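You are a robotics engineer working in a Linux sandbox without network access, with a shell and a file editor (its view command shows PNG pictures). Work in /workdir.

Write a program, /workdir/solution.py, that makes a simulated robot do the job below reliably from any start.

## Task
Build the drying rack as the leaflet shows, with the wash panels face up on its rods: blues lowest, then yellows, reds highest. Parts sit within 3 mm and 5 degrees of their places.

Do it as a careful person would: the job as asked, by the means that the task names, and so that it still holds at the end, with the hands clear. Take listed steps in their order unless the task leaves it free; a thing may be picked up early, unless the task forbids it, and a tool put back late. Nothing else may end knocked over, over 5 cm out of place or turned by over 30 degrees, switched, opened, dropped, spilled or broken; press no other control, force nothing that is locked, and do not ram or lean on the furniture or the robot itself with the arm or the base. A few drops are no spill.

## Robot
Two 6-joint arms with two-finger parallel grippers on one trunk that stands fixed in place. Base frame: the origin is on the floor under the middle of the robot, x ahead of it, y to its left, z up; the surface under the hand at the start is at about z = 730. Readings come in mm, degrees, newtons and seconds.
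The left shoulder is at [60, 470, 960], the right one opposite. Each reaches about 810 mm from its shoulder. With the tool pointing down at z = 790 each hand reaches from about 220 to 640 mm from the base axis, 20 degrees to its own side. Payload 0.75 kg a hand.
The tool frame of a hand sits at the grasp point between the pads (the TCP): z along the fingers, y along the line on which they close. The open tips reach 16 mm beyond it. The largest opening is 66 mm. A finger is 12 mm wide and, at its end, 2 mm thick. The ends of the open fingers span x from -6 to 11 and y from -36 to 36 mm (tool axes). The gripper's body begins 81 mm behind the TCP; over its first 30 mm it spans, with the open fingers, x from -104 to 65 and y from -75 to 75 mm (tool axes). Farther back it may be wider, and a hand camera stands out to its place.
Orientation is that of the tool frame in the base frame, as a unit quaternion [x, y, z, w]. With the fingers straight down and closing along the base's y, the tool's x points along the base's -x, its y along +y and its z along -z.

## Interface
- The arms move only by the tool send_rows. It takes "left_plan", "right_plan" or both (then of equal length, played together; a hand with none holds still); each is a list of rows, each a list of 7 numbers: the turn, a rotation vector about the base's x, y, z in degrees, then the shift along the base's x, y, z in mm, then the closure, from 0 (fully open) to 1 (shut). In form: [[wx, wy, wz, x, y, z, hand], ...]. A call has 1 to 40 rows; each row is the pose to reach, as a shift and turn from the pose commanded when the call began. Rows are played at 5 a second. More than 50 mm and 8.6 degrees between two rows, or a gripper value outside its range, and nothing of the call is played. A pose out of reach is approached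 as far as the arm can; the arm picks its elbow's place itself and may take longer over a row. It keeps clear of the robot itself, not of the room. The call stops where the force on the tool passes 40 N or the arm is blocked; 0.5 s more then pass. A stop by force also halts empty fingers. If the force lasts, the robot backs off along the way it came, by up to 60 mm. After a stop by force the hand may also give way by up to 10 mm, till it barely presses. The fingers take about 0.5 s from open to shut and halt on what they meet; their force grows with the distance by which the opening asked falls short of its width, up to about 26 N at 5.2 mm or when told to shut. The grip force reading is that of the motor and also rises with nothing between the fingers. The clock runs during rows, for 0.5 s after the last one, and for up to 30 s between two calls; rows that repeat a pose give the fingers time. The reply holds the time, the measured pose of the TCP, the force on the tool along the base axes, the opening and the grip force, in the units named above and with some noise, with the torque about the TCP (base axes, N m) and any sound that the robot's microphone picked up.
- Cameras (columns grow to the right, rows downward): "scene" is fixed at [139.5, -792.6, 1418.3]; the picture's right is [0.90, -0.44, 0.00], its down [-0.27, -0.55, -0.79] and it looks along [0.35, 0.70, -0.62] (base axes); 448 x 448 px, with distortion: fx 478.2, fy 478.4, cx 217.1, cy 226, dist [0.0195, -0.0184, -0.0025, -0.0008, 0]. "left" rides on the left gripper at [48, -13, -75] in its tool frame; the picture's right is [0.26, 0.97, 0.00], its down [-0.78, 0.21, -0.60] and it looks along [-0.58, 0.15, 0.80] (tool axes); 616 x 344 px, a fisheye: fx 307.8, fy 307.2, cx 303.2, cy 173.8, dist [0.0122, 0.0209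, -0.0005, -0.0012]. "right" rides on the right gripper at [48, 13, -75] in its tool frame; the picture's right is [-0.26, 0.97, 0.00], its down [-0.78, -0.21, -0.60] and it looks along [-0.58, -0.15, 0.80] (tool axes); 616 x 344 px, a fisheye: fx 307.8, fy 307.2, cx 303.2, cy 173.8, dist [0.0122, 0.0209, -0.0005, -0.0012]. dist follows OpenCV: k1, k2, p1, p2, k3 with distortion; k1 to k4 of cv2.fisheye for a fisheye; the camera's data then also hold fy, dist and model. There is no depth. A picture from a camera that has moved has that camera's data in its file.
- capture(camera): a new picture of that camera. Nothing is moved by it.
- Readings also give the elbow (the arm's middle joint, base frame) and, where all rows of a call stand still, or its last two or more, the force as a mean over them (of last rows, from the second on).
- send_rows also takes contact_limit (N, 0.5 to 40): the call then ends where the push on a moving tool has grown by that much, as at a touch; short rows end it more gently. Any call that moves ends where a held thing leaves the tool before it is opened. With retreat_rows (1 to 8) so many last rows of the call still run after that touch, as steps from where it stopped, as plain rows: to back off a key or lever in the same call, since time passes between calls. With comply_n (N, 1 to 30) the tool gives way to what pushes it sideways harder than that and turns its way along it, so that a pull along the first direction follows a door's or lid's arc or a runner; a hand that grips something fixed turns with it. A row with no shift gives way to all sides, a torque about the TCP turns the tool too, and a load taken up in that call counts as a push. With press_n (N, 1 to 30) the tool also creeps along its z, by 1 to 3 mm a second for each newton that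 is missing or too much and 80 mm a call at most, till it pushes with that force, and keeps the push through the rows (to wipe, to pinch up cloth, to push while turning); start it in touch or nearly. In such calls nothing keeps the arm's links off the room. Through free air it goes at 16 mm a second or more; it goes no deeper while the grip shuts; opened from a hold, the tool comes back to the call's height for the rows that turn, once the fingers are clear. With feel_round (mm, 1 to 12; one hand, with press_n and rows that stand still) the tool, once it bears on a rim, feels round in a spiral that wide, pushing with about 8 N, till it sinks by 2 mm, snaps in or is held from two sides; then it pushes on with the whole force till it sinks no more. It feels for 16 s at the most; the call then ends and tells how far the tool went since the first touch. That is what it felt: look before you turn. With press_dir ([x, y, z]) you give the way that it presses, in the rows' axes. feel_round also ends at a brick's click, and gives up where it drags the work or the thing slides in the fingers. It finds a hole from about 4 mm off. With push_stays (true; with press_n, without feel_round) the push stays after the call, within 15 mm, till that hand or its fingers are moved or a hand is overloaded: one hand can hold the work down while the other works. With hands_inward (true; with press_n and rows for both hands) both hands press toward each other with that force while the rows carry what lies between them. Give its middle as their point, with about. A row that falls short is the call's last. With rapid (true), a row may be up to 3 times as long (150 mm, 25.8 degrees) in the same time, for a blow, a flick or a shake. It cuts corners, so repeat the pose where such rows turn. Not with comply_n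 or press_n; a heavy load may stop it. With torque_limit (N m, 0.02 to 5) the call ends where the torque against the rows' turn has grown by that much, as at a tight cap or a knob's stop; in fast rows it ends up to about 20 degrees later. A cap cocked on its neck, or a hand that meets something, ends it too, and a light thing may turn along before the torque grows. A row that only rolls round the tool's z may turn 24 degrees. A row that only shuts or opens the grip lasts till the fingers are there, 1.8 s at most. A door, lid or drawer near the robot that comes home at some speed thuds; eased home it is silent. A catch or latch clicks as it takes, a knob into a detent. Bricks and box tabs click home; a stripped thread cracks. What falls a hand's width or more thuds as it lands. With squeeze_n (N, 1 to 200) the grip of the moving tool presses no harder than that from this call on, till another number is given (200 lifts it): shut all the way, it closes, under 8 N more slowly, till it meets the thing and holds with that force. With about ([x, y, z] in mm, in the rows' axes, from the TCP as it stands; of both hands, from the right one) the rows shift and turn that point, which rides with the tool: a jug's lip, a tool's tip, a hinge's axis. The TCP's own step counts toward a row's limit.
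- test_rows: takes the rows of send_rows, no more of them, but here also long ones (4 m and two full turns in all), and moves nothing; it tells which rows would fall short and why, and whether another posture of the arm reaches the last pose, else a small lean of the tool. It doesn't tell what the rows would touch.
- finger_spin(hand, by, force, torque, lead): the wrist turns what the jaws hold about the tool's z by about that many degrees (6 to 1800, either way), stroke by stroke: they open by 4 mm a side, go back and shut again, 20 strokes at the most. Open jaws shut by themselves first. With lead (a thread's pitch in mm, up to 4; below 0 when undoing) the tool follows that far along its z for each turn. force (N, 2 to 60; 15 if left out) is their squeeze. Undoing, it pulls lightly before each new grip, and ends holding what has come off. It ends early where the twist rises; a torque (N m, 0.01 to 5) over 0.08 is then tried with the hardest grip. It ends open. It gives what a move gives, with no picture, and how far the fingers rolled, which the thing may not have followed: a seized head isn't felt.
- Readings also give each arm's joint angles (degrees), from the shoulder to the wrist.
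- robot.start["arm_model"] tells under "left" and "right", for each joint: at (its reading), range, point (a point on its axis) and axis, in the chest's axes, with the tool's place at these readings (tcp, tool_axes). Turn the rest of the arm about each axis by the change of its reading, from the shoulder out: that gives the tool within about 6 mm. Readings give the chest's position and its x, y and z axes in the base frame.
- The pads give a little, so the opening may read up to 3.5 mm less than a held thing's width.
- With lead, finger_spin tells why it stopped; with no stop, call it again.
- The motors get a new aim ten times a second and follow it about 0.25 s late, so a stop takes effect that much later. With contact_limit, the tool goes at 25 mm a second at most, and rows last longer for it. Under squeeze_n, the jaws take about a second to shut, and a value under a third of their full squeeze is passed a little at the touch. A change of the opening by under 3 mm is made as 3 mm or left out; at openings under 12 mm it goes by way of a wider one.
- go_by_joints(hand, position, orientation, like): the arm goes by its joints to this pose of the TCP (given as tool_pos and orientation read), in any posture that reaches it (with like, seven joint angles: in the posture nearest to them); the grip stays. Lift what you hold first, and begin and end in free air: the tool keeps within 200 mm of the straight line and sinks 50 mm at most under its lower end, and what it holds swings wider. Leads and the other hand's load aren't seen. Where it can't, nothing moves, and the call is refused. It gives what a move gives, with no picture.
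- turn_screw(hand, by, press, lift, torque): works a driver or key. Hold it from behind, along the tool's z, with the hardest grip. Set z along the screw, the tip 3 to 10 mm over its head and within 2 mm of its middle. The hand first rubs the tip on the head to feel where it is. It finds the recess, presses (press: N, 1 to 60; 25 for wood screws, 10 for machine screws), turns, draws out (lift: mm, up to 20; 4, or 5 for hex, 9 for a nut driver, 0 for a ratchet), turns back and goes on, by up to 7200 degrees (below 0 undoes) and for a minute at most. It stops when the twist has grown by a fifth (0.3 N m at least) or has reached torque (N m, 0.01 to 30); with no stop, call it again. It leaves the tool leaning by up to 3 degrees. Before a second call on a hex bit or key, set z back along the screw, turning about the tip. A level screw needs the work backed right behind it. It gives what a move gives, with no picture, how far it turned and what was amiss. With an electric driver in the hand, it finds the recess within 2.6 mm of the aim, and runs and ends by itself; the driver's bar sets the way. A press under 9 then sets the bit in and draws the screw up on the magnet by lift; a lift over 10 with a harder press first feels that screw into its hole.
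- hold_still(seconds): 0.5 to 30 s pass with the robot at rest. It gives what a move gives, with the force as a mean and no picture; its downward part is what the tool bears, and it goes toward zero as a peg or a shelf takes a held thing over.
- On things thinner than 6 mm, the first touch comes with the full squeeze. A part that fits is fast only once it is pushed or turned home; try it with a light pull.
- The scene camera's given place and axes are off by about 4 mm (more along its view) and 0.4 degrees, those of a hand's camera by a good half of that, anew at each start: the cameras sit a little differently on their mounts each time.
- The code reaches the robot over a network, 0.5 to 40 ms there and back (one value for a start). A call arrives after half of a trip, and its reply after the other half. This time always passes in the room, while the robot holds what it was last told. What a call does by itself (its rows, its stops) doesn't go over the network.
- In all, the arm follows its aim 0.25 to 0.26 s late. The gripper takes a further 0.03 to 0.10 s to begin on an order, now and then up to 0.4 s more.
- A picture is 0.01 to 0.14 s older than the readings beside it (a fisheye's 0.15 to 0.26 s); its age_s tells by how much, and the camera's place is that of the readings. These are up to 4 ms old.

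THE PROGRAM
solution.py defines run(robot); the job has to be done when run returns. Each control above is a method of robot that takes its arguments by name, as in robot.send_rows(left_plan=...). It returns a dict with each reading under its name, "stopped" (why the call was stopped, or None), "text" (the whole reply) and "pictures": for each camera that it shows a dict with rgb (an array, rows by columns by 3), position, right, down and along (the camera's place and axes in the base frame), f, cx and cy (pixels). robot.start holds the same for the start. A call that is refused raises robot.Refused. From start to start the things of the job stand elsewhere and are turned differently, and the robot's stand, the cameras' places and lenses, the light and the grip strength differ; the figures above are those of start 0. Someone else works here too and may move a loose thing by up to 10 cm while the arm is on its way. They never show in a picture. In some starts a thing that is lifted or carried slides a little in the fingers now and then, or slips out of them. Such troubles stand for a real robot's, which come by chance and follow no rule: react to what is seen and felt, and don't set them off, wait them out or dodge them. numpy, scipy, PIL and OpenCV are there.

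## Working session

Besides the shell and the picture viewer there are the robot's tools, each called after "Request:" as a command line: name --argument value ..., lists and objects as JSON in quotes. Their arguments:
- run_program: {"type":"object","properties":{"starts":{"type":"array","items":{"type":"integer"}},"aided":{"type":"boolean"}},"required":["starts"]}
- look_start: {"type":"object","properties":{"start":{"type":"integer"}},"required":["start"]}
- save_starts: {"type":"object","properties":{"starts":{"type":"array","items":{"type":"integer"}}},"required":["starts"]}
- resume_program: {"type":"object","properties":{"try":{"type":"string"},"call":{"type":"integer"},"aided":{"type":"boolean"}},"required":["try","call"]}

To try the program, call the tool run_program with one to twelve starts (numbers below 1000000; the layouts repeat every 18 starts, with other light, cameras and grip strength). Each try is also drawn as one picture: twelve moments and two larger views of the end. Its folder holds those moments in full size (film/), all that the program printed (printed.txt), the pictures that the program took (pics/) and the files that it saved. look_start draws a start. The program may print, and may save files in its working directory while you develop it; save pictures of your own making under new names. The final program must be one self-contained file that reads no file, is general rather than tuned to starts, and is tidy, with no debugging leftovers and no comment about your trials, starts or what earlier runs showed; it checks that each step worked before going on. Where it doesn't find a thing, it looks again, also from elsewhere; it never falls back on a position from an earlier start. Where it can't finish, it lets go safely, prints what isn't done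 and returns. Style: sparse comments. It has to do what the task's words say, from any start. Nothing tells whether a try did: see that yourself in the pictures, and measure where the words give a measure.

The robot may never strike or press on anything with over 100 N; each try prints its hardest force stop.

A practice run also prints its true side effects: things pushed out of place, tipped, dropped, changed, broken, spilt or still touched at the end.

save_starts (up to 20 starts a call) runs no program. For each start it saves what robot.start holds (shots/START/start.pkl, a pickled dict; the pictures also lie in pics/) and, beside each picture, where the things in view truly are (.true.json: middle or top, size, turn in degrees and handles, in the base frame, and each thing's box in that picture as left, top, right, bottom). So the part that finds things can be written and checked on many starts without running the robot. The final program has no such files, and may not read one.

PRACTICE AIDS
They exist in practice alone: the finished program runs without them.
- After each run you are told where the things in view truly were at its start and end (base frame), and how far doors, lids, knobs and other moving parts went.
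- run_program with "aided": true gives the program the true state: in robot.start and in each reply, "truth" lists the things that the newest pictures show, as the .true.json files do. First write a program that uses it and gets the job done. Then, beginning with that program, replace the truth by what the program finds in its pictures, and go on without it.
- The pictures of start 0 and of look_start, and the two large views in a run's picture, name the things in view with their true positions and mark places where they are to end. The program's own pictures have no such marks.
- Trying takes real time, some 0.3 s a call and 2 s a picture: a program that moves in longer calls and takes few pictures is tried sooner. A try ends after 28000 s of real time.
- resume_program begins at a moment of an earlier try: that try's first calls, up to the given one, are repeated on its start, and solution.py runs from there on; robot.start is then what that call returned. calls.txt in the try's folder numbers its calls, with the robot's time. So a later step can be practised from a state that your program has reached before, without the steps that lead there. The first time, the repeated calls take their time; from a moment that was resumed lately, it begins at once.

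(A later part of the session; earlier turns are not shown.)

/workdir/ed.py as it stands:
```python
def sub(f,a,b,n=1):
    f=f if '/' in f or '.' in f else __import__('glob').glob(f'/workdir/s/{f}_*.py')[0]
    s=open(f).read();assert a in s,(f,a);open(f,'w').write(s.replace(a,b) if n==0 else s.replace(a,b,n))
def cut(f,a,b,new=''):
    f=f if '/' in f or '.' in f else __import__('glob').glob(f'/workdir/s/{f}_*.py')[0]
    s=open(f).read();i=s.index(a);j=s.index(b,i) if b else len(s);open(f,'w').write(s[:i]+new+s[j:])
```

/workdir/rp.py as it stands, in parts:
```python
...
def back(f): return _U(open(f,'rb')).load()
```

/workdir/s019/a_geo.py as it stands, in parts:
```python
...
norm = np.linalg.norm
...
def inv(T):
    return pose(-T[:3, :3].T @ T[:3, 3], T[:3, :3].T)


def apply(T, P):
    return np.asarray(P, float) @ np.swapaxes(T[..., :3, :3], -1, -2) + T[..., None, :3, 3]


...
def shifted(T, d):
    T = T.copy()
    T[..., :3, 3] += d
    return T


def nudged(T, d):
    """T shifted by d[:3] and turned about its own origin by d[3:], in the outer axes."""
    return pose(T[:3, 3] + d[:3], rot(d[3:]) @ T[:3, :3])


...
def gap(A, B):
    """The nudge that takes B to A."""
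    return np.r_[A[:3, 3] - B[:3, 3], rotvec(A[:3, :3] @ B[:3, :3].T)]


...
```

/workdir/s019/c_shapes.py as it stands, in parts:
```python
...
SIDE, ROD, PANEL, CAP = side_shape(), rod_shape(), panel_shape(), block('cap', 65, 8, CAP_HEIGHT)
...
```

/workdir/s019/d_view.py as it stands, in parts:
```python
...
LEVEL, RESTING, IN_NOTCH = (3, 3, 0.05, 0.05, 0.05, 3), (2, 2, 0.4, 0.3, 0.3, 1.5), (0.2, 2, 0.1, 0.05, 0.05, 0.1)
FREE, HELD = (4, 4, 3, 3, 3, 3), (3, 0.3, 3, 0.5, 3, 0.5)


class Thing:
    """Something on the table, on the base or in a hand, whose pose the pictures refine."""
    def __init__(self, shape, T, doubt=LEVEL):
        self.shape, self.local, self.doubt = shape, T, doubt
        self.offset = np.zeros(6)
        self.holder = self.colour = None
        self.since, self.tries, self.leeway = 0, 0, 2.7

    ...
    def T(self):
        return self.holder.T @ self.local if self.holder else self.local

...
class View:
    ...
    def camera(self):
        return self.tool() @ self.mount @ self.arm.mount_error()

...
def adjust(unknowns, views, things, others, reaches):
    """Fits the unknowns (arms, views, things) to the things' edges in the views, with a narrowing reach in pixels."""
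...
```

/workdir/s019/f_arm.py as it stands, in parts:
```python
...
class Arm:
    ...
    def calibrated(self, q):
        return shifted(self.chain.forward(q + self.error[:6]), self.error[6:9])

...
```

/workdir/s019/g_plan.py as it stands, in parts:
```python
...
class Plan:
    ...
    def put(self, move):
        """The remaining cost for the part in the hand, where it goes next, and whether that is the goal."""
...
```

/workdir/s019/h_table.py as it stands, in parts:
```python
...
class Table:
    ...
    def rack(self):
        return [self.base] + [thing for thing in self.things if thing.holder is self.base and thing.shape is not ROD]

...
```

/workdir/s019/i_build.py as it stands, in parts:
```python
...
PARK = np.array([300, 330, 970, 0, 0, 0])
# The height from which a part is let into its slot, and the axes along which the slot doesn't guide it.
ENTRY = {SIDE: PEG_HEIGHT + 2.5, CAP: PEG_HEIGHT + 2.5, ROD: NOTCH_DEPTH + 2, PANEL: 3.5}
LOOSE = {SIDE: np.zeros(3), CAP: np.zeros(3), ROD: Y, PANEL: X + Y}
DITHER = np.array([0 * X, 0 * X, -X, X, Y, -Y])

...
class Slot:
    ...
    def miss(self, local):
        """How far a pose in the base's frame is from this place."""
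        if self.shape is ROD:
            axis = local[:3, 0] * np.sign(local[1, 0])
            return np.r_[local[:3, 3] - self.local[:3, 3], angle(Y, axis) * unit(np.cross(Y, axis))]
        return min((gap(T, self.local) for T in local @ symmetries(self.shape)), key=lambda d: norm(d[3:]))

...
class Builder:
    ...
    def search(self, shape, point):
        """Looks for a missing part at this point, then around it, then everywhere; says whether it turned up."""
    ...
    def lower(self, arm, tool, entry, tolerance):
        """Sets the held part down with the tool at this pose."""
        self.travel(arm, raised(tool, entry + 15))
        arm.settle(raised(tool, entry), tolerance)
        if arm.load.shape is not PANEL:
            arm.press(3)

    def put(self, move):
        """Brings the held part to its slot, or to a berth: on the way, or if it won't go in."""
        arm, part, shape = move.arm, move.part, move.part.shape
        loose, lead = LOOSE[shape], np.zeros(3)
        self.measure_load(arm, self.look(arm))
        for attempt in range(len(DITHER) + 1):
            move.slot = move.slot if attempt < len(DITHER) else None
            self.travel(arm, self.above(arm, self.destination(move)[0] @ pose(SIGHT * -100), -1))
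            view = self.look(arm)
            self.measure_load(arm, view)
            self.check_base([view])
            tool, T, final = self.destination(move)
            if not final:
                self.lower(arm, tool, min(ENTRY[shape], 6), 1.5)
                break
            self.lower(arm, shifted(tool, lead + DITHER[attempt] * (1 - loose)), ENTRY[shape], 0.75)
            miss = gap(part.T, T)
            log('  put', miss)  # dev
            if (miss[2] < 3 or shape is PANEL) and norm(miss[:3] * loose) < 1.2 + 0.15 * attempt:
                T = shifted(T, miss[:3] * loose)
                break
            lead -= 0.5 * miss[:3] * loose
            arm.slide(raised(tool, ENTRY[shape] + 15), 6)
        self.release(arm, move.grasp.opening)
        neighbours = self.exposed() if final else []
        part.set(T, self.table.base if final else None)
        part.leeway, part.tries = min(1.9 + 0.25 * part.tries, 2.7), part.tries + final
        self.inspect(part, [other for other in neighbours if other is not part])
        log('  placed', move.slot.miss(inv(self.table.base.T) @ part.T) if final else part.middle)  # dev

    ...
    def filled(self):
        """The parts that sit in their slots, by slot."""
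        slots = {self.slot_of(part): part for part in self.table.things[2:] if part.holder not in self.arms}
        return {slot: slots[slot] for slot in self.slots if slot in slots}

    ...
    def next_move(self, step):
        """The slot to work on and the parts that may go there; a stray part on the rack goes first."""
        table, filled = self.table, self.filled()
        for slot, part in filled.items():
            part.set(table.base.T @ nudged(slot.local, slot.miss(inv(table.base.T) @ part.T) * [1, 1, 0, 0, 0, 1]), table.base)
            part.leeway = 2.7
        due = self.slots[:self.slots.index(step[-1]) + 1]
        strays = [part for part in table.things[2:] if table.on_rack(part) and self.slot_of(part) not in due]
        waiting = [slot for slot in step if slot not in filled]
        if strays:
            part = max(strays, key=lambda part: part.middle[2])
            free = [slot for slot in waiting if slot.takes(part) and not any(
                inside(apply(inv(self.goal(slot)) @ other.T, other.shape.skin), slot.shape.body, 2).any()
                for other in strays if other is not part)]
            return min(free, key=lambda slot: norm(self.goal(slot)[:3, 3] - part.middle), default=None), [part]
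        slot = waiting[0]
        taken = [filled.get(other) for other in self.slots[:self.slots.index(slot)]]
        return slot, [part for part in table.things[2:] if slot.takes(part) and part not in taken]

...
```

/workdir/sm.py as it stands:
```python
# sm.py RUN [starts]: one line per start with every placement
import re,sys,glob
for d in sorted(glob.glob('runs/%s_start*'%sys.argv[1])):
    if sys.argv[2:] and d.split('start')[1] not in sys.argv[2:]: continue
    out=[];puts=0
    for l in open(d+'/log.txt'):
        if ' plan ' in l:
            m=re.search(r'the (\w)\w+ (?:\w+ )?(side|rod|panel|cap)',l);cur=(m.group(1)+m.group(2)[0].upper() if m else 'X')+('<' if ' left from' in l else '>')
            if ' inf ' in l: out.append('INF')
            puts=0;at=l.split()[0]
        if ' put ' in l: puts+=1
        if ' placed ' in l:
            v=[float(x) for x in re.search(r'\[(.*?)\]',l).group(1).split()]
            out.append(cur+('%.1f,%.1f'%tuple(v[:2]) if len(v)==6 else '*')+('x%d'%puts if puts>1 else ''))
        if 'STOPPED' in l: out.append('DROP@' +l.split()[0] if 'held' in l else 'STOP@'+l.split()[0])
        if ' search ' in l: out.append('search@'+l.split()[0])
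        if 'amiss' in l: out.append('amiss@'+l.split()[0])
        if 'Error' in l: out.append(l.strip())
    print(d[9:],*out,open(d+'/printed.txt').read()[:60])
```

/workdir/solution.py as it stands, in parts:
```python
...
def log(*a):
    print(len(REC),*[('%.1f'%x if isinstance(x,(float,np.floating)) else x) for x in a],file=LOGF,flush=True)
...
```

```bash
cd /workdir && export OMP_NUM_THREADS=1 && cat v/ba28.txt | head -3; cat > t35.py <<'E'
# view alignment variants vs bundle adjustment: error of a point at the top of the rack
import sys,copy
exec(open('rp.py').read())
tot=collections.defaultdict(list)
for k in sys.argv[1:]:
    B,V=back('st/ba019_start%s.pkl'%k);tb=B.table;F=B.filled();rack=[tb.base]+list(F.values());BA={p:p.local for p in rack[1:]};slot={p:s for s,p in F.items()}
    out=collections.defaultdict(list)
    for v in V:
        ref=v.camera();ba=v.slack.copy();there=[p for p in rack[1:] if p.since<=v.number]
        if not there: continue
        top=max(slot[p].local[2,3]+p.shape.high[2] for p in there if p.shape is SIDE)
        eye=apply(inv(tb.base.T),ref[:3,3])[0];P=apply(tb.base.T,np.array([0,np.clip(eye[1],-60,60),top]))
        then=dict(v.S)
        def trial(name,poses,use,doubt=(0.4,0.12),start=None):
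            for p in rack[1:]: p.local=poses(p)
            v.slack=gap(tb.base.T@inv(v.base)@nudged(v.arm.calibrated(v.q),v.first),v.arm.calibrated(v.q));v.offset=np.zeros(6);v.doubt=np.array(doubt) if len(doubt)==6 else np.repeat(doubt,3)
            if use is not None: adjust([v],[v],[tb.base]+[p for p in there if p.shape in use],rack,(3,2,2))
            out[name].append(apply(v.camera()@inv(ref),P)[0]-P[0])
        def nominal(p,share=0):
            s=slot[p];d=s.miss(then.get(p,BA[p]))
            return nudged(s.local,d*share) if p.shape in(SIDE,CAP) else then.get(p,BA[p])
        old=lambda p:then.get(p,BA[p])
        trial('asis',old,None)
        trial('old',old,(SIDE,PANEL,CAP))
        trial('pin',nominal,(SIDE,))
        trial('pin loose',nominal,(SIDE,),(1.5,1.5,0.5,0.15,0.15,0.4))
        trial('pin+pan',nominal,(SIDE,PANEL))
        trial('half',lambda p:nominal(p,0.5),(SIDE,))
        trial('base',old,(),(1.5,1.5,0.5,0.15,0.15,0.4))
        trial('ba sides',lambda p:BA[p],(SIDE,),(1.5,1.5,0.5,0.15,0.15,0.4))
        v.slack=ba
    print(k,'|'.join(' %s %s %s'%(n,np.mean(d,0)[:2],np.std(d,0)[:2]) for n,d in out.items()))
    for n,d in out.items(): tot[n]+=d
for n,d in tot.items(): d=np.array(d);print('%-10s'%n,np.sqrt((d**2).mean(0)).round(2).tolist(),np.percentile(np.abs(d),97,axis=0))
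E
(python t35.py 25 21 28 > o1.txt 2>&1 &) ; python t35.py 23 20 30 > o2.txt 2>&1; sleep 3; cat o1.txt o2.txt
```

```text
25  asis [0.  0.2] [0.3 0.4]| old [0.1 0.3] [0.1 0.2]| pin [-0.2  0. ] [0.2 0.3]| pin loose [-0.3 -0. ] [0.2 0.3]| pin+pan [-0.1  0.1] [0.2 0.3]| half [-0.1  0.1] [0.1 0.2]| base [0.  0.1] [0.2 0.3]| ba sides [-0.   0.1] [0.1 0.2]
21  asis [ 0.  -0.2] [0.4 0.4]| old [ 0.  -0.1] [0.2 0.3]| pin [-0.  -0.2] [0.2 0.3]| pin loose [-0.  -0.2] [0.2 0.3]| pin+pan [-0.  -0.2] [0.2 0.2]| half [-0.  -0.2] [0.2 0.3]| base [-0. -0.] [0.3 0.3]| ba sides [-0. -0.] [0.2 0.2]
Traceback (most recent call last):
  File "/workdir/t35.py", line 6, in <module>
    B,V=back('st/ba019_start%s.pkl'%k);tb=B.table;F=B.filled();rack=[tb.base]+list(F.values());BA={p:p.local for p in rack[1:]};slot={p:s for s,p in F.items()}
        ~~~~^^^^^^^^^^^^^^^^^^^^^^^^^^
  File "<string>", line 45, in back
FileNotFoundError: [Errno 2] No such file or directory: 'st/ba019_start28.pkl'
23  asis [0.1 0.2] [0.3 0.4]| old [0.1 0.2] [0.2 0.2]| pin [0.  0.2] [0.2 0.3]| pin loose [0.  0.2] [0.2 0.3]| pin+pan [0.1 0.2] [0.2 0.2]| half [0.  0.2] [0.2 0.2]| base [0.  0.1] [0.4 0.4]| ba sides [0. 0.] [0.1 0.1]
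20  asis [0.1 0.1] [0.3 0.2]| old [0.1 0.1] [0.2 0.2]| pin [-0.2  0.1] [0.3 0.2]| pin loose [-0.2  0.1] [0.2 0.2]| pin+pan [-0.1  0.1] [0.2 0.2]| half [-0.1  0.1] [0.2 0.2]| base [ 0. -0.] [0.3 0.4]| ba sides [-0.1  0. ] [0.2 0.1]
30  asis [-0.1  0.1] [0.3 0.3]| old [-0.1  0.1] [0.3 0.3]| pin [-0.2  0.1] [0.3 0.2]| pin loose [-0.2  0.1] [0.3 0.2]| pin+pan [-0.2  0.1] [0.2 0.2]| half [-0.2  0.1] [0.3 0.2]| base [0.  0.1] [0.3 0.4]| ba sides [-0.  0.] [0.1 0.2]
asis       [0.34, 0.38, 0.26] [0.8 0.8 0.5]
old        [0.27, 0.29, 0.23] [0.6 0.6 0.5]
pin        [0.29, 0.28, 0.24] [0.6 0.6 0.5]
pin loose  [0.31, 0.29, 0.24] [0.7 0.6 0.6]
pin+pan    [0.25, 0.28, 0.25] [0.5 0.5 0.5]
half       [0.26, 0.28, 0.23] [0.6 0.6 0.5]
base       [0.32, 0.37, 0.24] [0.8 0.8 0.6]
ba sides   [0.15, 0.15, 0.2] [0.4 0.4 0.5]
```

```bash
cd /workdir && cat v/ba28.txt | head -3; cat > t36.py <<'E'
import re,sys,glob,numpy as np
np.set_printoptions(precision=1,suppress=True,linewidth=200)
vec=lambda l,i=0:np.array([float(x) for x in re.findall(r'\[(.*?)\]',l)[i].split()])
for kind in sys.argv[2:]:
  for d in sorted(glob.glob('runs/%s_start*'%sys.argv[1])):
    for l in open(d+'/log.txt'):
        if ' plan ' in l: on=kind in l.split('mm up')[0];head=l.split()[0]+' '+l.split()[3]+' '+('L' if ' left from' in l else 'R')+' g%s'%vec(l,1)[[0,4]];puts=[];seen=None;gr=None
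        if ' seen ' in l and 'puts' in dir() and gr is None: seen=vec(l,2)[:2],vec(l,1)[1]
        if ' gripped ' in l: gr=vec(l)[:3]
        if ' put ' in l: puts.append(vec(l)[:3])
        if ' placed ' in l and on and puts: 
            p=vec(l);print(d[-2:],head,'seen',*seen,'grip',gr,'put',*puts,'->',p[:2],(p[:2]-puts[-1][:2]) if len(p)==6 else '')
E
python t36.py 019 rod
```

```text
019_start28 63 [457.1 102.4]
side   [0.4 0.3] [0.3 0.4] [458.2 192.8]
side   [ 0.7 -0.2] [0.4 0.1] [456.8  12.5]
20 162 far L g[  0.9 -12. ] seen [ 0.3 -0.3] 11.0 grip [-0.7 -1.9  0.6] put [ 1.  -1.6 -0.6] [ 1.1 -0.3  0.6] -> [-0.1 -0.4] [-1.2 -0.1]
20 197 near L g[  0.9 -12. ] seen [ 0.2 -0.1] 11.0 grip [-0.6 -1.6  0.9] put [ 1.6 -0.3 -0.5] -> [-0.  -0.8] [-1.6 -0.5]
20 368 far L g[-24.1 -12. ] seen [ 0.3 -0.4] 11.0 grip [ 0.1 -1.1  0.8] put [ 0.8 -0.4  0.1] -> [-0.  -0.4] [-0.8  0. ]
20 392 near L g[  0.9 -12. ] seen [ 0.3 -0.1] 11.0 grip [ 0.4 -0.5 -0.6] put [ 1.1 -0.2 -0.1] -> [ 0.1 -0.4] [-1.  -0.2]
20 549 far L g[ 6.5 22. ] seen [0.  0.1] 12.0 grip [-0.7  0.3 -0.2] put [ 1.4 -0.1 -0.5] -> [-0.   0.2] [-1.4  0.3]
20 576 near L g[  0.9 -12. ] seen [ 0.3 -0.6] 11.0 grip [ 0.8 -1.   0.1] put [0.7 0.2 0.7] -> [-0.1 -0.2] [-0.8 -0.4]
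21 112 far R g[-26. -22.] seen [-0.4  0.4] 12.0 grip [-1.8 -0.8 -0.8] put [1.4 0.3 7.8] [ 2.1 -0.9  8. ] [ 0.5  0.7 10.1] [ 2.2 -0.6  3.8] [1.7 1.6 4.4] [-0.2 -1.3  4.5] -> [437.5 -43.5] 
21 179 far R g[31.5 22. ] seen [ 0.9 -0.1] 12.0 grip [-0.7 -1.6  0.2] put [0.8 1.3 0.3] [ 1.6 -0.6  0.5] -> [-0.1 -0.4] [-1.7  0.2]
21 217 near R g[  0.9 -12. ] seen [-0.6  0. ] 12.0 grip [-1.2  1.5  0.7] put [0.6 0.5 5.9] [1.3 0.6 6.1] [-1.2 -1.   6.8] [2.  0.5 1.9] -> [-0.   0.4] [-2.  -0.1]
21 318 near R g[ -1. -22.] seen [0.  0.1] 146.0 grip [-1.9  0.9  0.1] put [1.1 0.7 5.3] [0.6 0.4 1.7] -> [-0. -0.] [-0.6 -0.4]
21 518 far R g[-26. -22.] seen [0.4 0. ] 11.0 grip [-1.6 -0.9 -1.2] put [2.1 1.1 0.5] -> [-0.1  0.9] [-2.2 -0.2]
21 570 near L g[-51. -22.] seen [ 0.9 -1. ] 11.0 grip [ 1.3 -0.6  0.4] put [ 0.3 -1.3  0.5] [ 0.4 -0.3  0.6] -> [-0.1 -0.5] [-0.5 -0.2]
21 826 far R g[-26. -22.] seen [ 0.4 -0.1] 11.0 grip [-1.3 -0.4 -1.3] put [2.4 2.  0.1] [ 1.5 -1.4  6. ] [0.7 2.  4.7] [ 2.7 -0.4 -0.2] -> [-0.1 -0.6] [-2.8 -0.2]
21 895 near R g[ -1. -22.] seen [ 0.4 -0.4] 11.0 grip [-1.6 -1.5 -1.9] put [1.5 0.3 3.6] [1.  2.1 5.1] [-0.   1.1  6. ] [ 1.9 -0.4  5.2] [ 0.7 -0.5  5.4] [1.  0.1 5.3] -> [437.8 -44.2] 
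21 962 near R g[ -1. -22.] seen [0.5 0.8] 11.0 grip [-1.4 -0.9 -0.8] put [ 1.5  0.3 -0. ] -> [-0.1  0.5] [-1.6  0.2]
23 135 far R g[  0.9 -12. ] seen [-0.9  0.1] 12.0 grip [-0.4  0.4 -0.8] put [ 0.6 -0.1  4.1] [1.2 1.6 4.3] [ 0.6 -0.2  4.3] [ 0.6 -1.   3.9] [1.2 1.8 4.2] [1.2 0.9 1.6] -> [0.2 0.4] [-1.  -0.5]
23 211 near R g[  0.9 -12. ] seen [-1.  -0.1] 12.0 grip [0.1 1.1 0.4] put [0.9 0.7 0.7] -> [0.  0.2] [-0.9 -0.5]
23 353 far L g[-26. -22.] seen [ 0.8 -0.5] 12.0 grip [-0.1  0.8  0.1] put [ 1.7 -0.6  0.9] -> [-0.1 -0.7] [-1.8 -0.1]
23 378 near L g[-24.1 -12. ] seen [-0.1  0.1] 12.0 grip [-0.2 -1.3 -0.9] put [ 1.3 -0.6  0.6] -> [ 0.4 -1.9] [-0.9 -1.3]
23 418 near R g[  0.9 -12. ] seen [0.  0.3] 12.0 grip [ 0.9 -0.9 -0.1] put [0.8 0.9 0.1] -> [0.1 0.8] [-0.7 -0.1]
23 657 far L g[31.5 22. ] seen [0.6 1.1] 12.0 grip [0.5 0.8 1.4] put [ 1.3 -0.7  0.9] -> [-0.1 -0.2] [-1.4  0.5]
23 687 near L g[-24.9 -12. ] seen [-0.3  0.8] 12.0 grip [-1.8 -2.   0. ] put [ 3.2 -0.1 -6.4] -> [-0.  -0.9] [-3.2 -0.8]
25 94 far L g[  0.9 -12. ] seen [-0.2  0.3] 11.0 grip [ 1.5 -1.5 -0.4] put [ 0.2 -0.3  0.5] -> [ 0.2 -1.1] [ 0.  -0.8]
25 119 near L g[3. 0.] seen [-0.2  0.4] 12.0 grip [ 0.5 -2.5 -0. ] put [ 0.2 -0.2  0.4] -> [ 0.1 -1.2] [-0.1 -1. ]
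25 295 far L g[3. 0.] seen [-0.2 -0.3] 12.0 grip [ 1.1 -2.1  0.7] put [ 0.6 -0.  -0.4] -> [0.1 0.9] [-0.5  0.9]
25 319 near L g[3. 0.] seen [-0.3  0. ] 12.0 grip [ 0.4 -0.5  0.1] put [0.9 0.1 0.5] -> [ 0.  -0.2] [-0.9 -0.3]
25 494 far L g[  0.9 -12. ] seen [0.4 0.4] 11.0 grip [ 0.4  0.2 -1.6] put [1.  0.2 0.3] -> [ 0.4 -3.4] [-0.6 -3.6]
25 531 far L g[  0.9 -12. ] seen [0.2 1. ] 12.0 grip [-0.5 -1.4  1.4] put [ 1.3  0.2 -0.5] -> [-0.1 -0.2] [-1.4 -0.4]
25 559 near L g[3. 0.] seen [0.4 0.9] 11.0 grip [ 0.7 -0.6 -0.6] put [0.6 0.3 3.2] [-0.4  1.8  0.6] [ 0.8 -0.4  0.9] -> [ 0.1 -1.5] [-0.7 -1.1]
28 122 far L g[3. 0.] seen [-0.2  0.3] 12.0 grip [ 0.1 -1.  -0.3] put [0.5 0.  1. ] -> [ 0.4 -0.1] [-0.1 -0.1]
28 144 near L g[3. 0.] seen [-0.  0.] 12.0 grip [ 0.  -1.2 -0.5] put [-0.1 -0.4 -0.5] -> [ 0.  -0.5] [ 0.1 -0.1]
28 346 far L g[  0.9 -12. ] seen [2.9 5. ] 12.0 grip [3.  0.2 0.7] put [-0.5  0.5 -0.2] -> [0.1 1.6] [0.6 1.1]
28 367 near L g[3. 0.] seen [-0.4 -0.3] 12.0 grip [ 0.7 -0.9  0. ] put [ 0.1 -0.2 -0.4] -> [ 0.2 -0.5] [ 0.1 -0.3]
28 517 far L g[  0.9 -12. ] seen [0.1 0.9] 12.0 grip [ 0.8 -0.2  0.6] put [ 1.  -0.7 -0.5] -> [ 0.1 -1.3] [-0.9 -0.6]
28 667 far L g[3. 0.] seen [0.1 0.6] 11.0 grip [ 0.6 -1.2 -0.4] put [0.6 0.3 0.4] -> [ 0.2 -0.1] [-0.4 -0.4]
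28 689 near L g[3. 0.] seen [0.7 0.3] 11.0 grip [ 0.8 -1.   0.6] put [ 0.6  1.  -0.4] -> [ 0.1 -0.1] [-0.5 -1.1]
30 131 far R g[-26. -22.] seen [-0.1  0.8] 12.0 grip [-0.1 -0.6 -0.8] put [ 1.9  2.  -1.3] [ 2.  -1.6 -1.4] [-0.1  1.2  8.4] [ 1.4 -2.1  3.6] [1.4 1.6 5.6] [0.4 2.  6.3] -> [351.2   6.9] 
30 201 far R g[ -1. -22.] seen [0.3 0.7] 11.0 grip [-0.1 -2.1 -0.3] put [ 1.9  0.9 -0.5] -> [0.  0.4] [-1.9 -0.5]
30 226 near R g[  0.9 -12. ] seen [-3.2 -7.8] 11.0 grip [-3.5  1.3  0.4] put [1.1 0.2 0.1] -> [-0.  -0.2] [-1.1 -0.4]
30 325 near L g[ -1. -22.] seen [-0.  -0.4] 129.0 grip [-0.7 -1.2  0.1] put [ 0.7 -1.   0.6] -> [-0.  -1.4] [-0.7 -0.4]
30 468 near R g[ -1. -22.] seen [0.1 0.1] 130.0 grip [0.6 0.5 1.3] put [ 0.6  1.3 -0.1] [ 1.1 -0.2  0.1] -> [0.1 0.6] [-1.   0.8]
30 648 far L g[31.5 22. ] seen [-0.8  0.1] 12.0 grip [-0.8  0.9 -0.9] put [ 1.  -1.1 -0.9] -> [-0.1 -0.8] [-1.1  0.3]
30 674 near L g[-24.1 -12. ] seen [0.8 0.2] 12.0 grip [ 1.3 -0.1  0.4] put [ 0.8 -0.1 -0. ] -> [-0.  -0.9] [-0.8 -0.8]
30 870 far L g[31.5 22. ] seen [-3.5 -0.5] 12.0 grip [-1.6  0.8 -1.3] put [ 1.7 -1.  -0.6] -> [ 0.  -1.3] [-1.7 -0.3]
30 899 near L g[-24.1 -12. ] seen [ 0.5 -0.5] 12.0 grip [ 0.4 -0.6  1.1] put [ 1.4 -0.7 -0.2] -> [-0.1 -1.1] [-1.5 -0.4]
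```

```bash
cd /workdir && awk '$1>=112 && $1<=260' runs/019_start21/log.txt | grep -v "down\|seen\| to " | cut -c1-90 | awk '/settle/{s=$0;next} /put/{print s} {print}' | head -70; awk '$1>=135 && $1<=211' runs/019_start23/log.txt | grep -v "down\|seen\| to " | cut -c1-90 | awk '/settle/{s=$0;next} /put/{print s} {print}'
```

```text
112   look 36 right [ 0.  -0.2 -0.3  0.  -0.  -0.3] [ 1.6 -1.  -0.2] m51/33 b83/143 p83/14
112   placed [ 0.6  0.7 -0.   0.2 -0.1 -0.1]
112 plan the far rod, 48 mm up 11.6 True right from [437.8 -45.1 753.5] grasp [-26.    0. 
114   look 37 right [-0.1  0.   0.2  0.1 -0.   0. ] [-1.  -0.   0.3] m96/53 b69/75 s84/27 
118   gripped 8.5 [-1.8 -0.8 -0.8 -0.   0.1 -0. ]
120   look 38 right [-0.2 -0.   0.  -0.   0.1  0. ] [-1.2  0.  -0.3] b92/49 c6/55 r127/27
122   look 39 right [-0.2  0.  -0.4 -0.   0.1 -0. ] [-0.1 -0.1  0.4] b89/33 s81/143 c14/64
127   settle [-0.2 -0.6 -0.6 -0.3  0.3  0.3]
128   put [ 1.4  0.3  7.8  0.1 -0.6 -0.2]
131   look 40 right [-0.3 -0.  -0.2 -0.   0.2 -0. ] [-0.8  0.2 -0.1] s83/153 c20/69
135   settle [-0.3 -0.3 -1.  -0.2  0.3 -0.1]
136   put [ 2.1 -0.9  8.   0.  -0.7  0. ]
139   look 41 right [-0.4  0.  -0.3 -0.   0.2  0. ] [-0.4 -0.2  0.1] s83/152 c20/69
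142   settle [ 0.3  0.2  0.9  0.3 -0.3  0.1]
143   put [ 0.5  0.7 10.1 -0.1 -0.3 -0.2]
146   look 42 right [-0.3 -0.  -0.4 -0.   0.2  0. ] [ 0.1  0.1 -0.1] b64/34 s82/150 c21/65
149   settle [-0.   0.5  0.2 -0.1  0.1 -0.2]
150   put [ 2.2 -0.6  3.8 -0.3  0.1  0.2]
153   look 43 right [-0.3 -0.  -0.4 -0.   0.2  0. ] [-0.1  0.  -0. ] b57/24 s86/149 c17/69
157   settle [ 0.2  0.  -0.2 -0.  -0.  -0.2]
158   put [ 1.7  1.6  4.4  0.3 -0.5  0.2]
161   look 44 right [-0.2  0.  -0.4 -0.   0.2  0. ] [-0.2 -0.2 -0.1] s82/152 c18/70
164   settle [ 0.3 -0.2 -0.9 -0.   0.3  0.1]
165   put [-0.2 -1.3  4.5 -0.3 -0.1  0.3]
168   look 45 right [ 0.3 -0.2  0.3 -0.1 -0.2 -0.2] [-1.1 -0.9 -0. ] b80/106 s89/171 c8/67
177   look 46 right [ 0.   0.3  0.1  0.  -0.  -0. ] [ 0.9 -0.4 -0.1] m98/137 b80/96 p76/20
179   look 47 right [-0.3 -0.2 -0.2  0.   0.   0.1] [ 0.1  0.6 -0.5] m94/35 b92/50 s87/175
179   placed [437.5 -43.5 753.1]
179 plan the far rod, 48 mm up 12.0 True right from [437.5 -43.5 753.1] grasp [31.5  0.   
181   look 48 right [-0.2  0.1  0.   0.1  0.1 -0. ] [ 0.8 -0.   0.3] m96/24 p98/102 c28/82
187   gripped 8.5 [-0.7 -1.6  0.2 -0.3  0.5 -0.4]
189   look 49 right [-0.2  0.5 -0.1  0.   0.   0. ] [ 0.2  0.  -0.2] b95/22 c29/23 r127/29
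191   look 50 right [-0.3  0.1 -0.6 -0.   0.1 -0. ] [0.1 0.9 0.7] b87/37 s90/28 c18/92 r12
197   settle [ 0.8 -0.1  1.6  0.2 -0.2 -0.1]
198   put [ 0.8  1.3  0.3  0.3 -0.3  0.1]
201   look 51 right [-0.   0.3 -0.5  0.   0.1 -0.1] [-0.5  0.2  0. ] b84/36 s89/32 c22/92 
207   settle [-0.1  0.3  1.   0.2 -0.  -0.1]
208   put [ 1.6 -0.6  0.5  0.1 -0.3 -0.1]
214   look 52 left [-0.  -0.3  0.1  0.1 -0.1 -0. ] [-0.8 -1.7 -0.7] m92/25 b71/141 s90/170
217   look 53 right [-0.2  0.1  0.2 -0.1  0.1 -0.2] [ 0.8  0.6 -0.2] m97/32 b90/135 p92/15
217   placed [-0.1 -0.4 -0.  -0.   0.   0. ]
217 plan the near rod, 48 mm up 8.2 True right from [398.6 -45.  753.5] grasp [  0.9   0. 
219   look 54 right [ 0.3 -0.   0.   0.   0.   0.1] [-0.4  0.  -0. ] m96/60 b92/61 c10/44 
224   gripped 8.5 [-1.2  1.5  0.7  0.1 -0.1  0.2]
226   look 55 right [-0.4 -0.2 -0.5  0.   0.1 -0. ] [-2.6  0.  -0.1] b94/34 c13/49
228   look 56 right [-0.5 -0.1  0.1 -0.   0.1  0. ] [ 1.9 -0.   0.4] b95/31 s88/107 c8/57 
231   settle [ 0.4 -0.4 -1.1 -0.4  0.1 -0.1]
232   put [ 0.6  0.5  5.9  0.   0.1 -0.1]
235   look 57 right [-0.2 -0.1  0.1 -0.1  0.1  0. ] [ 0.2  0.1 -0.2] b98/49 s74/95 c6/53 r
239   settle [ 0.5  0.2 -0.1  0.2  0.1 -0. ]
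240   put [ 1.3  0.6  6.1  0.  -0.4  0.1]
243   look 58 right [-0.3 -0.   0.2 -0.1  0.2  0. ] [-0.   0.1  0.1] b98/49 s77/93 c6/53 r
245   settle [-0.   0.1 -0.5 -0.2  0.4 -0. ]
246   put [-1.2 -1.   6.8 -0.  -0.1 -0.1]
249   look 59 right [-0.3 -0.   0.3 -0.1  0.2  0. ] [-0.   0.1 -0. ] b94/51 s78/92 c8/53 r
253   settle [-0.1  0.   0.1 -0.  -0.1  0.1]
254   put [ 2.   0.5  1.9  0.2 -0.2  0.1]
259   look 60 right [ 0.5  0.3 -1.  -0.1 -0.   0. ] [ 0.1 -0.9 -0. ] m93/25 b87/118 p66/14
135   look 41 right [-0.2 -0.3 -0.2 -0.   0.  -0.1] [-0.3  0.2  0.1] m97/36 b84/134 p90/13
135   placed [ 0.3  0.3 -0.  -0.  -0.  -0. ]
135 plan the far rod, 48 mm up 6.7 True right from [303.9 -47.2 753.5] grasp [  0.9   0.  
137   look 42 right [ 0.4 -0.   0.7  0.2  0.   0. ] [-0.5  0.  -0.3] m97/63 b95/66 c92/37 
145   gripped 8.6 [-0.4  0.4 -0.8 -0.1 -0.1 -0. ]
147   look 43 right [ 0.2  0.1  0.6  0.2  0.  -0.1] [-0.2 -0.   0.2] b77/38 c95/38 c75/23 
149   look 44 right [ 0.2 -0.2  0.3  0.1  0.   0.1] [ 0.5 -0.2  0. ] b96/29 c94/50 r126/23
152   settle [-0.4 -0.2 -0.5 -0.2 -0.1  0.2]
153   put [ 0.6 -0.1  4.1  0.   0.1  0.1]
156   look 45 right [ 0.2 -0.2  0.4  0.1  0.   0.1] [-0.3 -0.1  0. ] c96/45 r116/24 s90/62
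166   settle [-0.6 -1.2 -0.8  0.   0.  -0.1]
167   put [ 1.2  1.6  4.3  0.3 -0.4 -0. ]
170   look 46 right [ 0.3 -0.2  0.4  0.   0.   0.1] [-0.2 -0.2 -0.1] c96/46 r126/23 s69/64
174   settle [-0.6  0.7 -0.2 -0.2 -0.1  0.1]
175   put [ 0.6 -0.2  4.3  0.6 -0.3  0.1]
178   look 47 right [ 0.3 -0.3  0.2  0.   0.   0.1] [-0.3 -0.  -0.1] c96/45 r122/25 s77/62
182   settle [-0.6 -0.1  0.2 -0.2  0.1  0. ]
183   put [ 0.6 -1.   3.9  0.1  0.2 -0.1]
186   look 48 right [ 0.2 -0.1  0.3  0.1  0.   0.1] [-0.2 -0.2 -0. ] c94/46 r116/24 s87/69
192   settle [ 0.3 -0.5  1.4  0.2 -0.1  0.2]
193   put [ 1.2  1.8  4.2  0.1 -0.4  0.1]
196   look 49 right [ 0.2 -0.1  0.1  0.1  0.   0.1] [-0.1 -0.1 -0. ] c86/47 r116/24 s80/68
202   settle [ 0.3 -0.6  0.1  0.   0.2 -0.1]
203   put [ 1.2  0.9  1.6  0.1 -0.6  0.2]
208   look 50 right [-0.5 -0.3 -0.4 -0.1  0.1 -0. ] [-0.3 -0.   0.2] m94/32 b75/37 p76/148
211   look 51 left [-0.3 -0.8 -0.1 -0.2  0.1 -0.1] [ 0.4 -0.3 -0.2] m96/28 b69/128 s93/25 
211   placed [ 0.2  0.4  0.  -0.   0.   0. ]
211 plan the near rod, 48 mm up 6.0 True right from [343.7 -47.5 753.5] grasp [  0.9   0. 
```

```bash
cd /workdir && python t36.py 019 panel | sed 's/seen.*put/put/' | grep -v "\] $"; python t36.py 019 side | sed 's/seen.*put/put/' | grep "put \[" | cut -c1-120 | awk 'NF>21'
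```

```text
20 247 left L g[ -2.8 -32. ] put [-0.8  0.6  3.9] -> [-1.   0.9] [-0.2  0.3]
20 277 right R g[-18.5 -42. ] put [ 0.3 -0.6  2.5] -> [1.2 0.3] [0.9 0.9]
20 438 left L g[-16.8 -32. ] put [-0.1 -0.   3.8] -> [ 0.4 -0.1] [ 0.5 -0.1]
20 463 right R g[-18.5 -42. ] put [-0.3  0.5  5.7] -> [0.8 0. ] [ 1.1 -0.5]
20 619 left L g[ -2.8 -32. ] put [ 0.9 -0.1  6.6] -> [ 0.9 -0.6] [ 0.  -0.5]
20 648 right R g[-22.1 -42. ] put [-0.  -0.9  2.4] -> [ 0.4 -1.4] [ 0.4 -0.5]
21 262 left R g[-53.5 -42. ] put [ 0.1 -0.5  3.4] -> [0.7 0.5] [0.6 1. ]
21 368 left R g[-53.5 -42. ] put [ 0.3 -0.6  3.3] -> [ 1.8 -1.1] [ 1.5 -0.5]
21 391 right R g[-16.8 -32. ] put [-0.3  0.4  3.4] -> [0.5 0.3] [ 0.8 -0.1]
21 620 left R g[-53.5 -42. ] put [0.4 0.3 4.9] -> [1.8 0.1] [ 1.4 -0.2]
21 638 right R g[-16.8 -32. ] put [0.4 0.4 4.3] -> [0.8 0.4] [0.4 0. ]
21 1006 left R g[-53.5 -42. ] put [ 0.1 -0.4  2.5] -> [ 1.  -0.2] [0.9 0.2]
21 1024 right R g[-16.8 -32. ] put [-0.4 -0.2  4.1] -> [ 0.3 -0.2] [0.7 0. ]
23 237 left R g[ -2.8 -32. ] put [0.1 0.1 2.4] -> [0.7 0.2] [0.6 0.1]
23 258 right R g[-13.1 -12. ] put [ 0.7 -0.2  3.8] -> [ 0.8 -0.6] [ 0.1 -0.4]
23 463 left R g[-15. -22.] put [-0.3 -0.5  2.5] -> [ 0.  -1.1] [ 0.3 -0.6]
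23 490 right R g[-13.1 -12. ] put [-0.3  0.7  2.8] -> [-0.4  0.6] [-0.1 -0.1]
23 716 left R g[-15. -22.] put [-0.2 -0.8  4.1] -> [-0.6 -1.7] [-0.4 -0.9]
23 742 right R g[  0.9 -12. ] put [-0.3  0.   4.1] -> [-0.4 -0. ] [-0.1 -0. ]
25 167 left L g[  0.9 -12. ] put [0.1 0.4 4. ] -> [0.5 0.1] [ 0.4 -0.3]
25 200 right R g[-15. -22.] put [0.1 0.5 2.3] -> [1.5 0.4] [ 1.4 -0.1]
25 366 left L g[  0.9 -12. ] put [-0.6 -0.3  2.1] -> [-0.1 -0.4] [ 0.5 -0.1]
25 397 right R g[-15. -22.] put [-0.  -0.5  3.5] -> [ 0.5 -0.7] [ 0.5 -0.2]
25 621 left L g[-15. -22.] put [ 0.1 -0.4  5. ] -> [ 0.1 -0.7] [ 0.  -0.3]
25 648 right R g[-15. -22.] put [0.7 0.8 5.4] -> [ 0.5 -0. ] [-0.2 -0.8]
28 185 left L g[  0.9 -12. ] put [ 0.8 -0.1  4.1] -> [0.9 0.3] [0.1 0.4]
28 213 right R g[-51.8 -32. ] put [0.3 0.6 3.9] -> [2.2 0.3] [ 1.9 -0.3]
28 238 right L g[  0.9 -12. ] put [-0.6  0.5  2. ] -> [-0.7  0.3] [-0.1 -0.2]
28 413 left L g[-13.1 -12. ] put [-0.1  0.2  3.4] -> [-0.2  0.2] [-0.1  0. ]
28 439 right R g[-18.5 -42. ] put [ 0.4 -0.   4.6] -> [ 1.7 -0. ] [1.3 0. ]
28 553 left L g[ -0.3 -12. ] put [ 0.5 -0.5  4.1] -> [ 0.8 -0.4] [0.3 0.1]
28 580 right R g[-18.5 -42. ] put [-0.7 -0.4  3.1] -> [ 0.5 -0.3] [1.2 0.1]
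28 730 left L g[-13.1 -12. ] put [ 0.5 -0.3  3.8] -> [ 1.4 -0.8] [ 0.9 -0.5]
28 786 right L g[ -1. -22.] put [ 0.3 -0.5  2.7] -> [ 0.8 -0.9] [ 0.5 -0.4]
30 273 left L g[-16.8 -32. ] put [0.  0.1 3.3] -> [ 0.6 -1.2] [ 0.6 -1.3]
30 367 left R g[-57.1 -42. ] put [0.1 0.2 4.4] -> [-0.6  0.6] [-0.7  0.4]
30 396 right R g[-15. -22.] put [1.  0.1 4.4] -> [ 1.2 -0.3] [ 0.2 -0.4]
30 536 left L g[-16.8 -32. ] put [ 0.8 -0.   4.2] -> [ 1.9 -0.9] [ 1.1 -0.9]
30 562 right R g[-15. -22.] put [0.3 0.4 2.9] -> [0.7 0.1] [ 0.4 -0.3]
30 716 left R g[-53.5 -42. ] put [0.3 0.9 1.8] -> [2.5 0.6] [ 2.2 -0.3]
30 742 left L g[-16.8 -32. ] put [ 0.3 -0.   3.7] -> [ 1.3 -1. ] [ 1. -1.]
30 761 right R g[-16.8 -32. ] put [-0.3  0.1  2.9] -> [-0.2 -0. ] [ 0.1 -0.1]
30 939 left L g[-51.8 -32. ] put [-0.2 -0.1  3.4] -> [ 0.7 -0.5] [ 0.9 -0.4]
30 969 right R g[-16.8 -32. ] put [ 0.  -0.   3.1] -> [1.4 0.1] [1.4 0.1]
21 417 left L g[-46.4 -32. ] put [0.4 1.  9.5] [-0.   1.   8.4] [0.6 0.5 0.5] -> [0.7 0.2] [ 0.1 -0.3]
30 785 left L g[ -0. -22.] put [ 0.4 -0.5 13.1] [ 0.5  0.4 12.7] [-1.1 -0.6  0.5] -> [ 1.  -0.5] [2.1 0.1]
```

```bash
cd /workdir && cat > t37.py <<'E'
import re,sys,glob,numpy as np,collections
np.set_printoptions(precision=2,suppress=True,linewidth=200)
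vec=lambda l,i=0:np.array([float(x) for x in re.findall(r'\[(.*?)\]',l)[i].split()])
D=collections.defaultdict(list)
for d in sorted(glob.glob('runs/%s_start*'%sys.argv[1])):
    for l in open(d+'/log.txt'):
        if ' plan ' in l:
            m=re.search(r'(side|rod|panel|cap)',l);kind=(m.group(1) if m else 'X')+('L' if ' left from' in l else 'R');tilt=vec(l,1)[4];put=None
        if ' settle ' in l: st=-vec(l)
        if ' put ' in l: put=vec(l);D[kind,'put'].append(np.r_[put[:3],put[5]]);D[kind,'put-settle'].append(np.r_[(put-st)[:2],(put-st)[3:]])
        if ' placed ' in l and put is not None and len(vec(l))==6: D[kind,'placed'].append(vec(l)[[0,1,5]])
for k in sorted(D): print(k,len(D[k]),np.mean(D[k],0),np.std(D[k],0))
E
python t37.py 019
```

```text
('capL', 'placed') 6 [0.83 0.55 0.42] [0.64 0.5  0.42]
('capL', 'put') 6 [ 1.68  0.77 -0.82  0.1 ] [0.84 0.58 0.9  0.1 ]
('capL', 'put-settle') 6 [ 1.53  0.77 -0.12 -0.43  0.07] [0.91 0.56 0.2  0.19 0.18]
('capR', 'placed') 6 [0.28 0.22 0.12] [0.6  0.3  0.43]
('capR', 'put') 7 [0.04 0.56 0.67 0.13] [0.43 0.72 2.32 0.07]
('capR', 'put-settle') 7 [ 0.01  0.54 -0.24 -0.29  0.01] [0.53 0.75 0.27 0.11 0.1 ]
('panelL', 'placed') 16 [ 0.52 -0.36  0.12] [0.74 0.57 0.26]
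('panelL', 'put') 16 [ 0.12 -0.03  3.76  0.02] [0.5  0.32 1.05 0.17]
('panelL', 'put-settle') 16 [0.01 0.01 0.   0.   0.  ] [0.02 0.07 0.   0.   0.  ]
('panelR', 'placed') 28 [ 0.76 -0.11  0.17] [0.8  0.6  0.46]
('panelR', 'put') 28 [0.09 0.01 3.52 0.04] [0.38 0.49 0.97 0.17]
('panelR', 'put-settle') 28 [-0.    0.05  0.    0.    0.  ] [0.05 0.09 0.   0.   0.  ]
('rodL', 'placed') 30 [ 0.06 -0.65 -0.02] [0.15 0.86 0.04]
('rodL', 'put') 34 [ 0.85 -0.24  0.02  0.07] [0.68 0.63 1.34 0.19]
('rodL', 'put-settle') 34 [ 0.86 -0.16 -0.16 -0.26 -0.01] [0.77 0.69 0.29 0.25 0.22]
('rodR', 'placed') 12 [0.   0.25 0.  ] [0.09 0.45 0.  ]
('rodR', 'put') 44 [1.14 0.42 3.47 0.08] [0.75 1.08 2.9  0.14]
('rodR', 'put-settle') 44 [ 1.19  0.47  0.19 -0.37  0.06] [0.84 1.04 0.3  0.31 0.21]
('sideL', 'placed') 22 [0.67 0.21 0.27] [0.28 0.33 0.18]
('sideL', 'put') 30 [0.52 0.33 3.41 0.07] [0.58 0.51 4.98 0.16]
('sideL', 'put-settle') 30 [ 0.52  0.34  0.01 -0.09  0.06] [0.71 0.46 0.15 0.24 0.24]
('sideR', 'placed') 14 [ 0.21  0.24 -0.04] [0.39 0.36 0.32]
('sideR', 'put') 16 [0.55 0.56 1.34 0.13] [0.53 0.5  3.02 0.13]
('sideR', 'put-settle') 16 [ 0.59  0.38 -0.04 -0.31  0.09] [0.76 0.62 0.15 0.24 0.16]
```

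```bash
cd /workdir && python sm.py 019 28 20 30; for s in 21 23 28 20 30; do awk -v s=$s '/ plan /{p=$4" "$5" "$6} /STOPPED/{print s,$1,p; f=1} f&&/search/{print "    ",$0} f&&/found.*True/{print "    ",$0;f=0}' runs/019_start$s/log.txt | cut -c1-130; done
```

```text
start20 lS<0.6,-0.3 DROP@81 search@84 rS<* rS>0.1,0.3 fR<-0.1,-0.4x2 nR<-0.0,-0.8 lP>* lP<-1.0,0.9 rP>1.2,0.3 lS<1.1,-0.1 rS<* rS>0.1,0.3 fR<-0.0,-0.4 nR<0.1,-0.4 lP>* lP<0.4,-0.1 rP>0.8,0.0 lS<0.5,0.5 rS<* rS>0.6,-0.1 fR<-0.0,0.2 nR<-0.1,-0.2 lP>* lP<0.9,-0.6 rP>0.4,-1.4 lC<1.1,0.7 DROP@710 search@713 DROP@733 search@736 rC>1.2,0.3 
start28 DROP@62 search@65 lS<0.2,0.2 rS<0.2,-0.2x2 fR<0.4,-0.1 nR<0.0,-0.5 lP>* lP<0.9,0.3 rP>2.2,0.3 rP<-0.7,0.3 lS<0.6,0.2x2 rS<0.6,0.3x2 DROP@333 search@336 fR<0.1,1.6 nR<0.2,-0.5 lP>* lP<-0.2,0.2 rP>1.7,-0.0 DROP@484 search@487 X>* fR<0.1,-1.3 DROP@550 lP<0.8,-0.4 rP>0.5,-0.3 lS<0.4,0.6 rS<* rS<1.2,0.3 fR<0.2,-0.1 nR<0.1,-0.1 lP>* lP<1.4,-0.8 DROP@774 search@777 rP<0.8,-0.9 lC<0.7,0.2 rC>0.5,0.7 
start30 lS<0.9,0.1x2 rS<* rS>0.8,0.6 fR>*x6 fR>0.0,0.4 nR>-0.0,-0.2 amiss@261 lP>* lP<0.6,-1.2 X>* nR<-0.0,-1.4 amiss@390 lP>-0.6,0.6 rP>1.2,-0.3 X>* X>* nR>0.1,0.6x2 lP>* lP<1.9,-0.9 rP>0.7,0.1 lS<0.5,0.0 rS<* rS>0.1,0.2 fR<-0.1,-0.8 nR<-0.0,-0.9 lP>* lP>2.5,0.6 lP<1.3,-1.0 rP>-0.2,-0.0 lS<1.0,-0.5x3 rS<* rS>-0.3,0.6 fR<0.0,-1.3 nR<-0.1,-1.1 lP>* lP<0.7,-0.5 amiss@981 rP>1.4,0.1 lC<1.5,-0.2 rC>0.2,0.3x2 
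21 557 near rod, 84
     560 search rod [474.4 244.3 752. ]
     566   found rod [100.9 120.1] 93.5 [477.  243.4 753.5] [ -0.   -0.  -89.9] True
21 690 right side, 90
     693 search side [620.7 307.3 752. ]
     700   found side [93.3 81.2] 58.9 [622.5 315.3 760. ] [-0.   0.   0.8] True
21 751 far rod, 120
     754 search rod [435.9 148.1 752. ]
     760   found rod [127.8 131.7] 72.4 [437.3 201.9 751.8] [ -2.3  -2.3 -89.4] True
21 773 far rod, 120
     776 search rod [408.9 178.8 752. ]
     793   found rod [111.5 108.5] 85.8 [424.3 235.2 747. ] [  0.    0.  -89.5] True
23 100 right side, 18
     103 search side [462.  -54.9 769.5]
     110   found side [90.9 85.6] 40.8 [461.6 -55.5 777. ] [  0.    0.  -75.1] True
23 555 right side, 90
     558 search side [530.9 115.9 752. ]
     565   found side [88.  85.9] 55.1 [527.9 118.9 760. ] [-0.  -0.  -1.1] True
23 588 right side, 90
     591 search side [526.5 120.7 752. ]
     598   found side [88.6 85.9] 59.6 [525.4 124.1 760. ] [-0.  -0.  -1.3] True
23 781 left cap, 126
     784 search cap [393.9  34.  752. ]
     790   found cap [99.3 75.9] 73.2 [400.5  61.4 751. ] [-0.  -0.  80.1] True
28 62 left side, 18
     65 search side [477.6 443.4 752. ]
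     71   found side [95.2 76.9] 57.4 [476.8 458.7 760. ] [ 0.   0.  -0.4] True
28 333 far rod, 84
     336 search rod [375.2 387.7 752. ]
     342   found rod [121.4 132.7] 89.0 [373.  387.2 753.5] [  0.    0.  -90.4] True
28 484 16.0 False left
     487 search panel [474.3 329.2 752. ]
     493   found panel [97.3 90.2] 69.3 [477.8 331.9 744.9] [  0.1   0.5 -16.2] True
28 550 left gamboge panel,
28 774 right rose panel,
     777 search panel [313.5 -86.5 752. ]
     784   found panel [88.2 83.6] 75.1 [313.8 -89.8 753.5] [ 0.   0.  -0.1] True
20 81 right side, 18
     84 search side [605.2 469.2 752. ]
     90   found side [89.4 80.8] 25.4 [602.  468.9 759.3] [ 0.6  0.4 21.4] True
20 710 right cap, 126
     713 search cap [434.6 -27.2 752. ]
     720   found cap [98.2 76.6] 65.5 [433.  -40.1 751. ] [ -0.    0.  -89.8] True
20 733 right cap, 126
     736 search cap [435.7 -36.3 752. ]
     742   found cap [84.4 94.1] 59.2 [ 432.9 -105.9  751. ] [  0.    0.  -87.8] True
```

```bash
cd /workdir && cat > e4.py <<'E'
from ed import *
sub('d',"self.since, self.tries, self.leeway = 0, 0, 2.7","self.since, self.tries, self.leeway = 0, 0, LEEWAY")
sub('d',"FREE, HELD = (4, 4, 3, 3, 3, 3), (3, 0.3, 3, 0.5, 3, 0.5)\n","FREE, HELD = (4, 4, 3, 3, 3, 3), (3, 0.3, 3, 0.5, 3, 0.5)\n# How far from its slot a part may seem to lie, so that it truly is within 3 mm.\nLEEWAY = 2.3\n")
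sub('i',"DITHER = np","# The soft arm lets parts land a little beyond its aim.\nTRIM = np.array([-0.6, 0.3, 0])\nDITHER = np")
sub('i',"self.lower(arm, shifted(tool, lead + DITHER[attempt] * (1 - loose)), ENTRY[shape], 0.75)\n            miss = gap(part.T, T)\n",
 "self.lower(arm, shifted(tool, trim + lead + DITHER[attempt] * (1 - loose)), ENTRY[shape], 0.75)\n            miss = gap(part.T, shifted(T, trim))\n")
sub('i',"loose, lead = LOOSE[shape], np.zeros(3)","loose, lead, trim = LOOSE[shape], np.zeros(3), TRIM * np.maximum(LOOSE[shape], X)")
sub('i',"if (miss[2] < 3 or shape is PANEL) and norm(miss[:3] * loose) < 1.2 + 0.15 * attempt:","if miss[2] < LET_GO[shape] and norm(miss[:3] * loose) < 0.9 + 0.15 * attempt:")
sub('i',"LOOSE = {","LET_GO = {SIDE: 3, CAP: 3, ROD: 9, PANEL: 9}\nLOOSE = {")
sub('i',"# The height from which a part is let into its slot, and the axes along which the slot doesn't guide it.","# Per part: the height at which it enters its slot, the one below which it can be let go, and the axes without guidance.")
sub('i',"min(1.9 + 0.25 * part.tries, 2.7)","min(1.5 + 0.2 * part.tries, LEEWAY)")
sub('i',"part.leeway = 2.7","part.leeway = LEEWAY")
E
python e4.py && python mk.py dev
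rm -rf s020; cp -r s s020; rm st/ba*
```

```text
1648 lines
```

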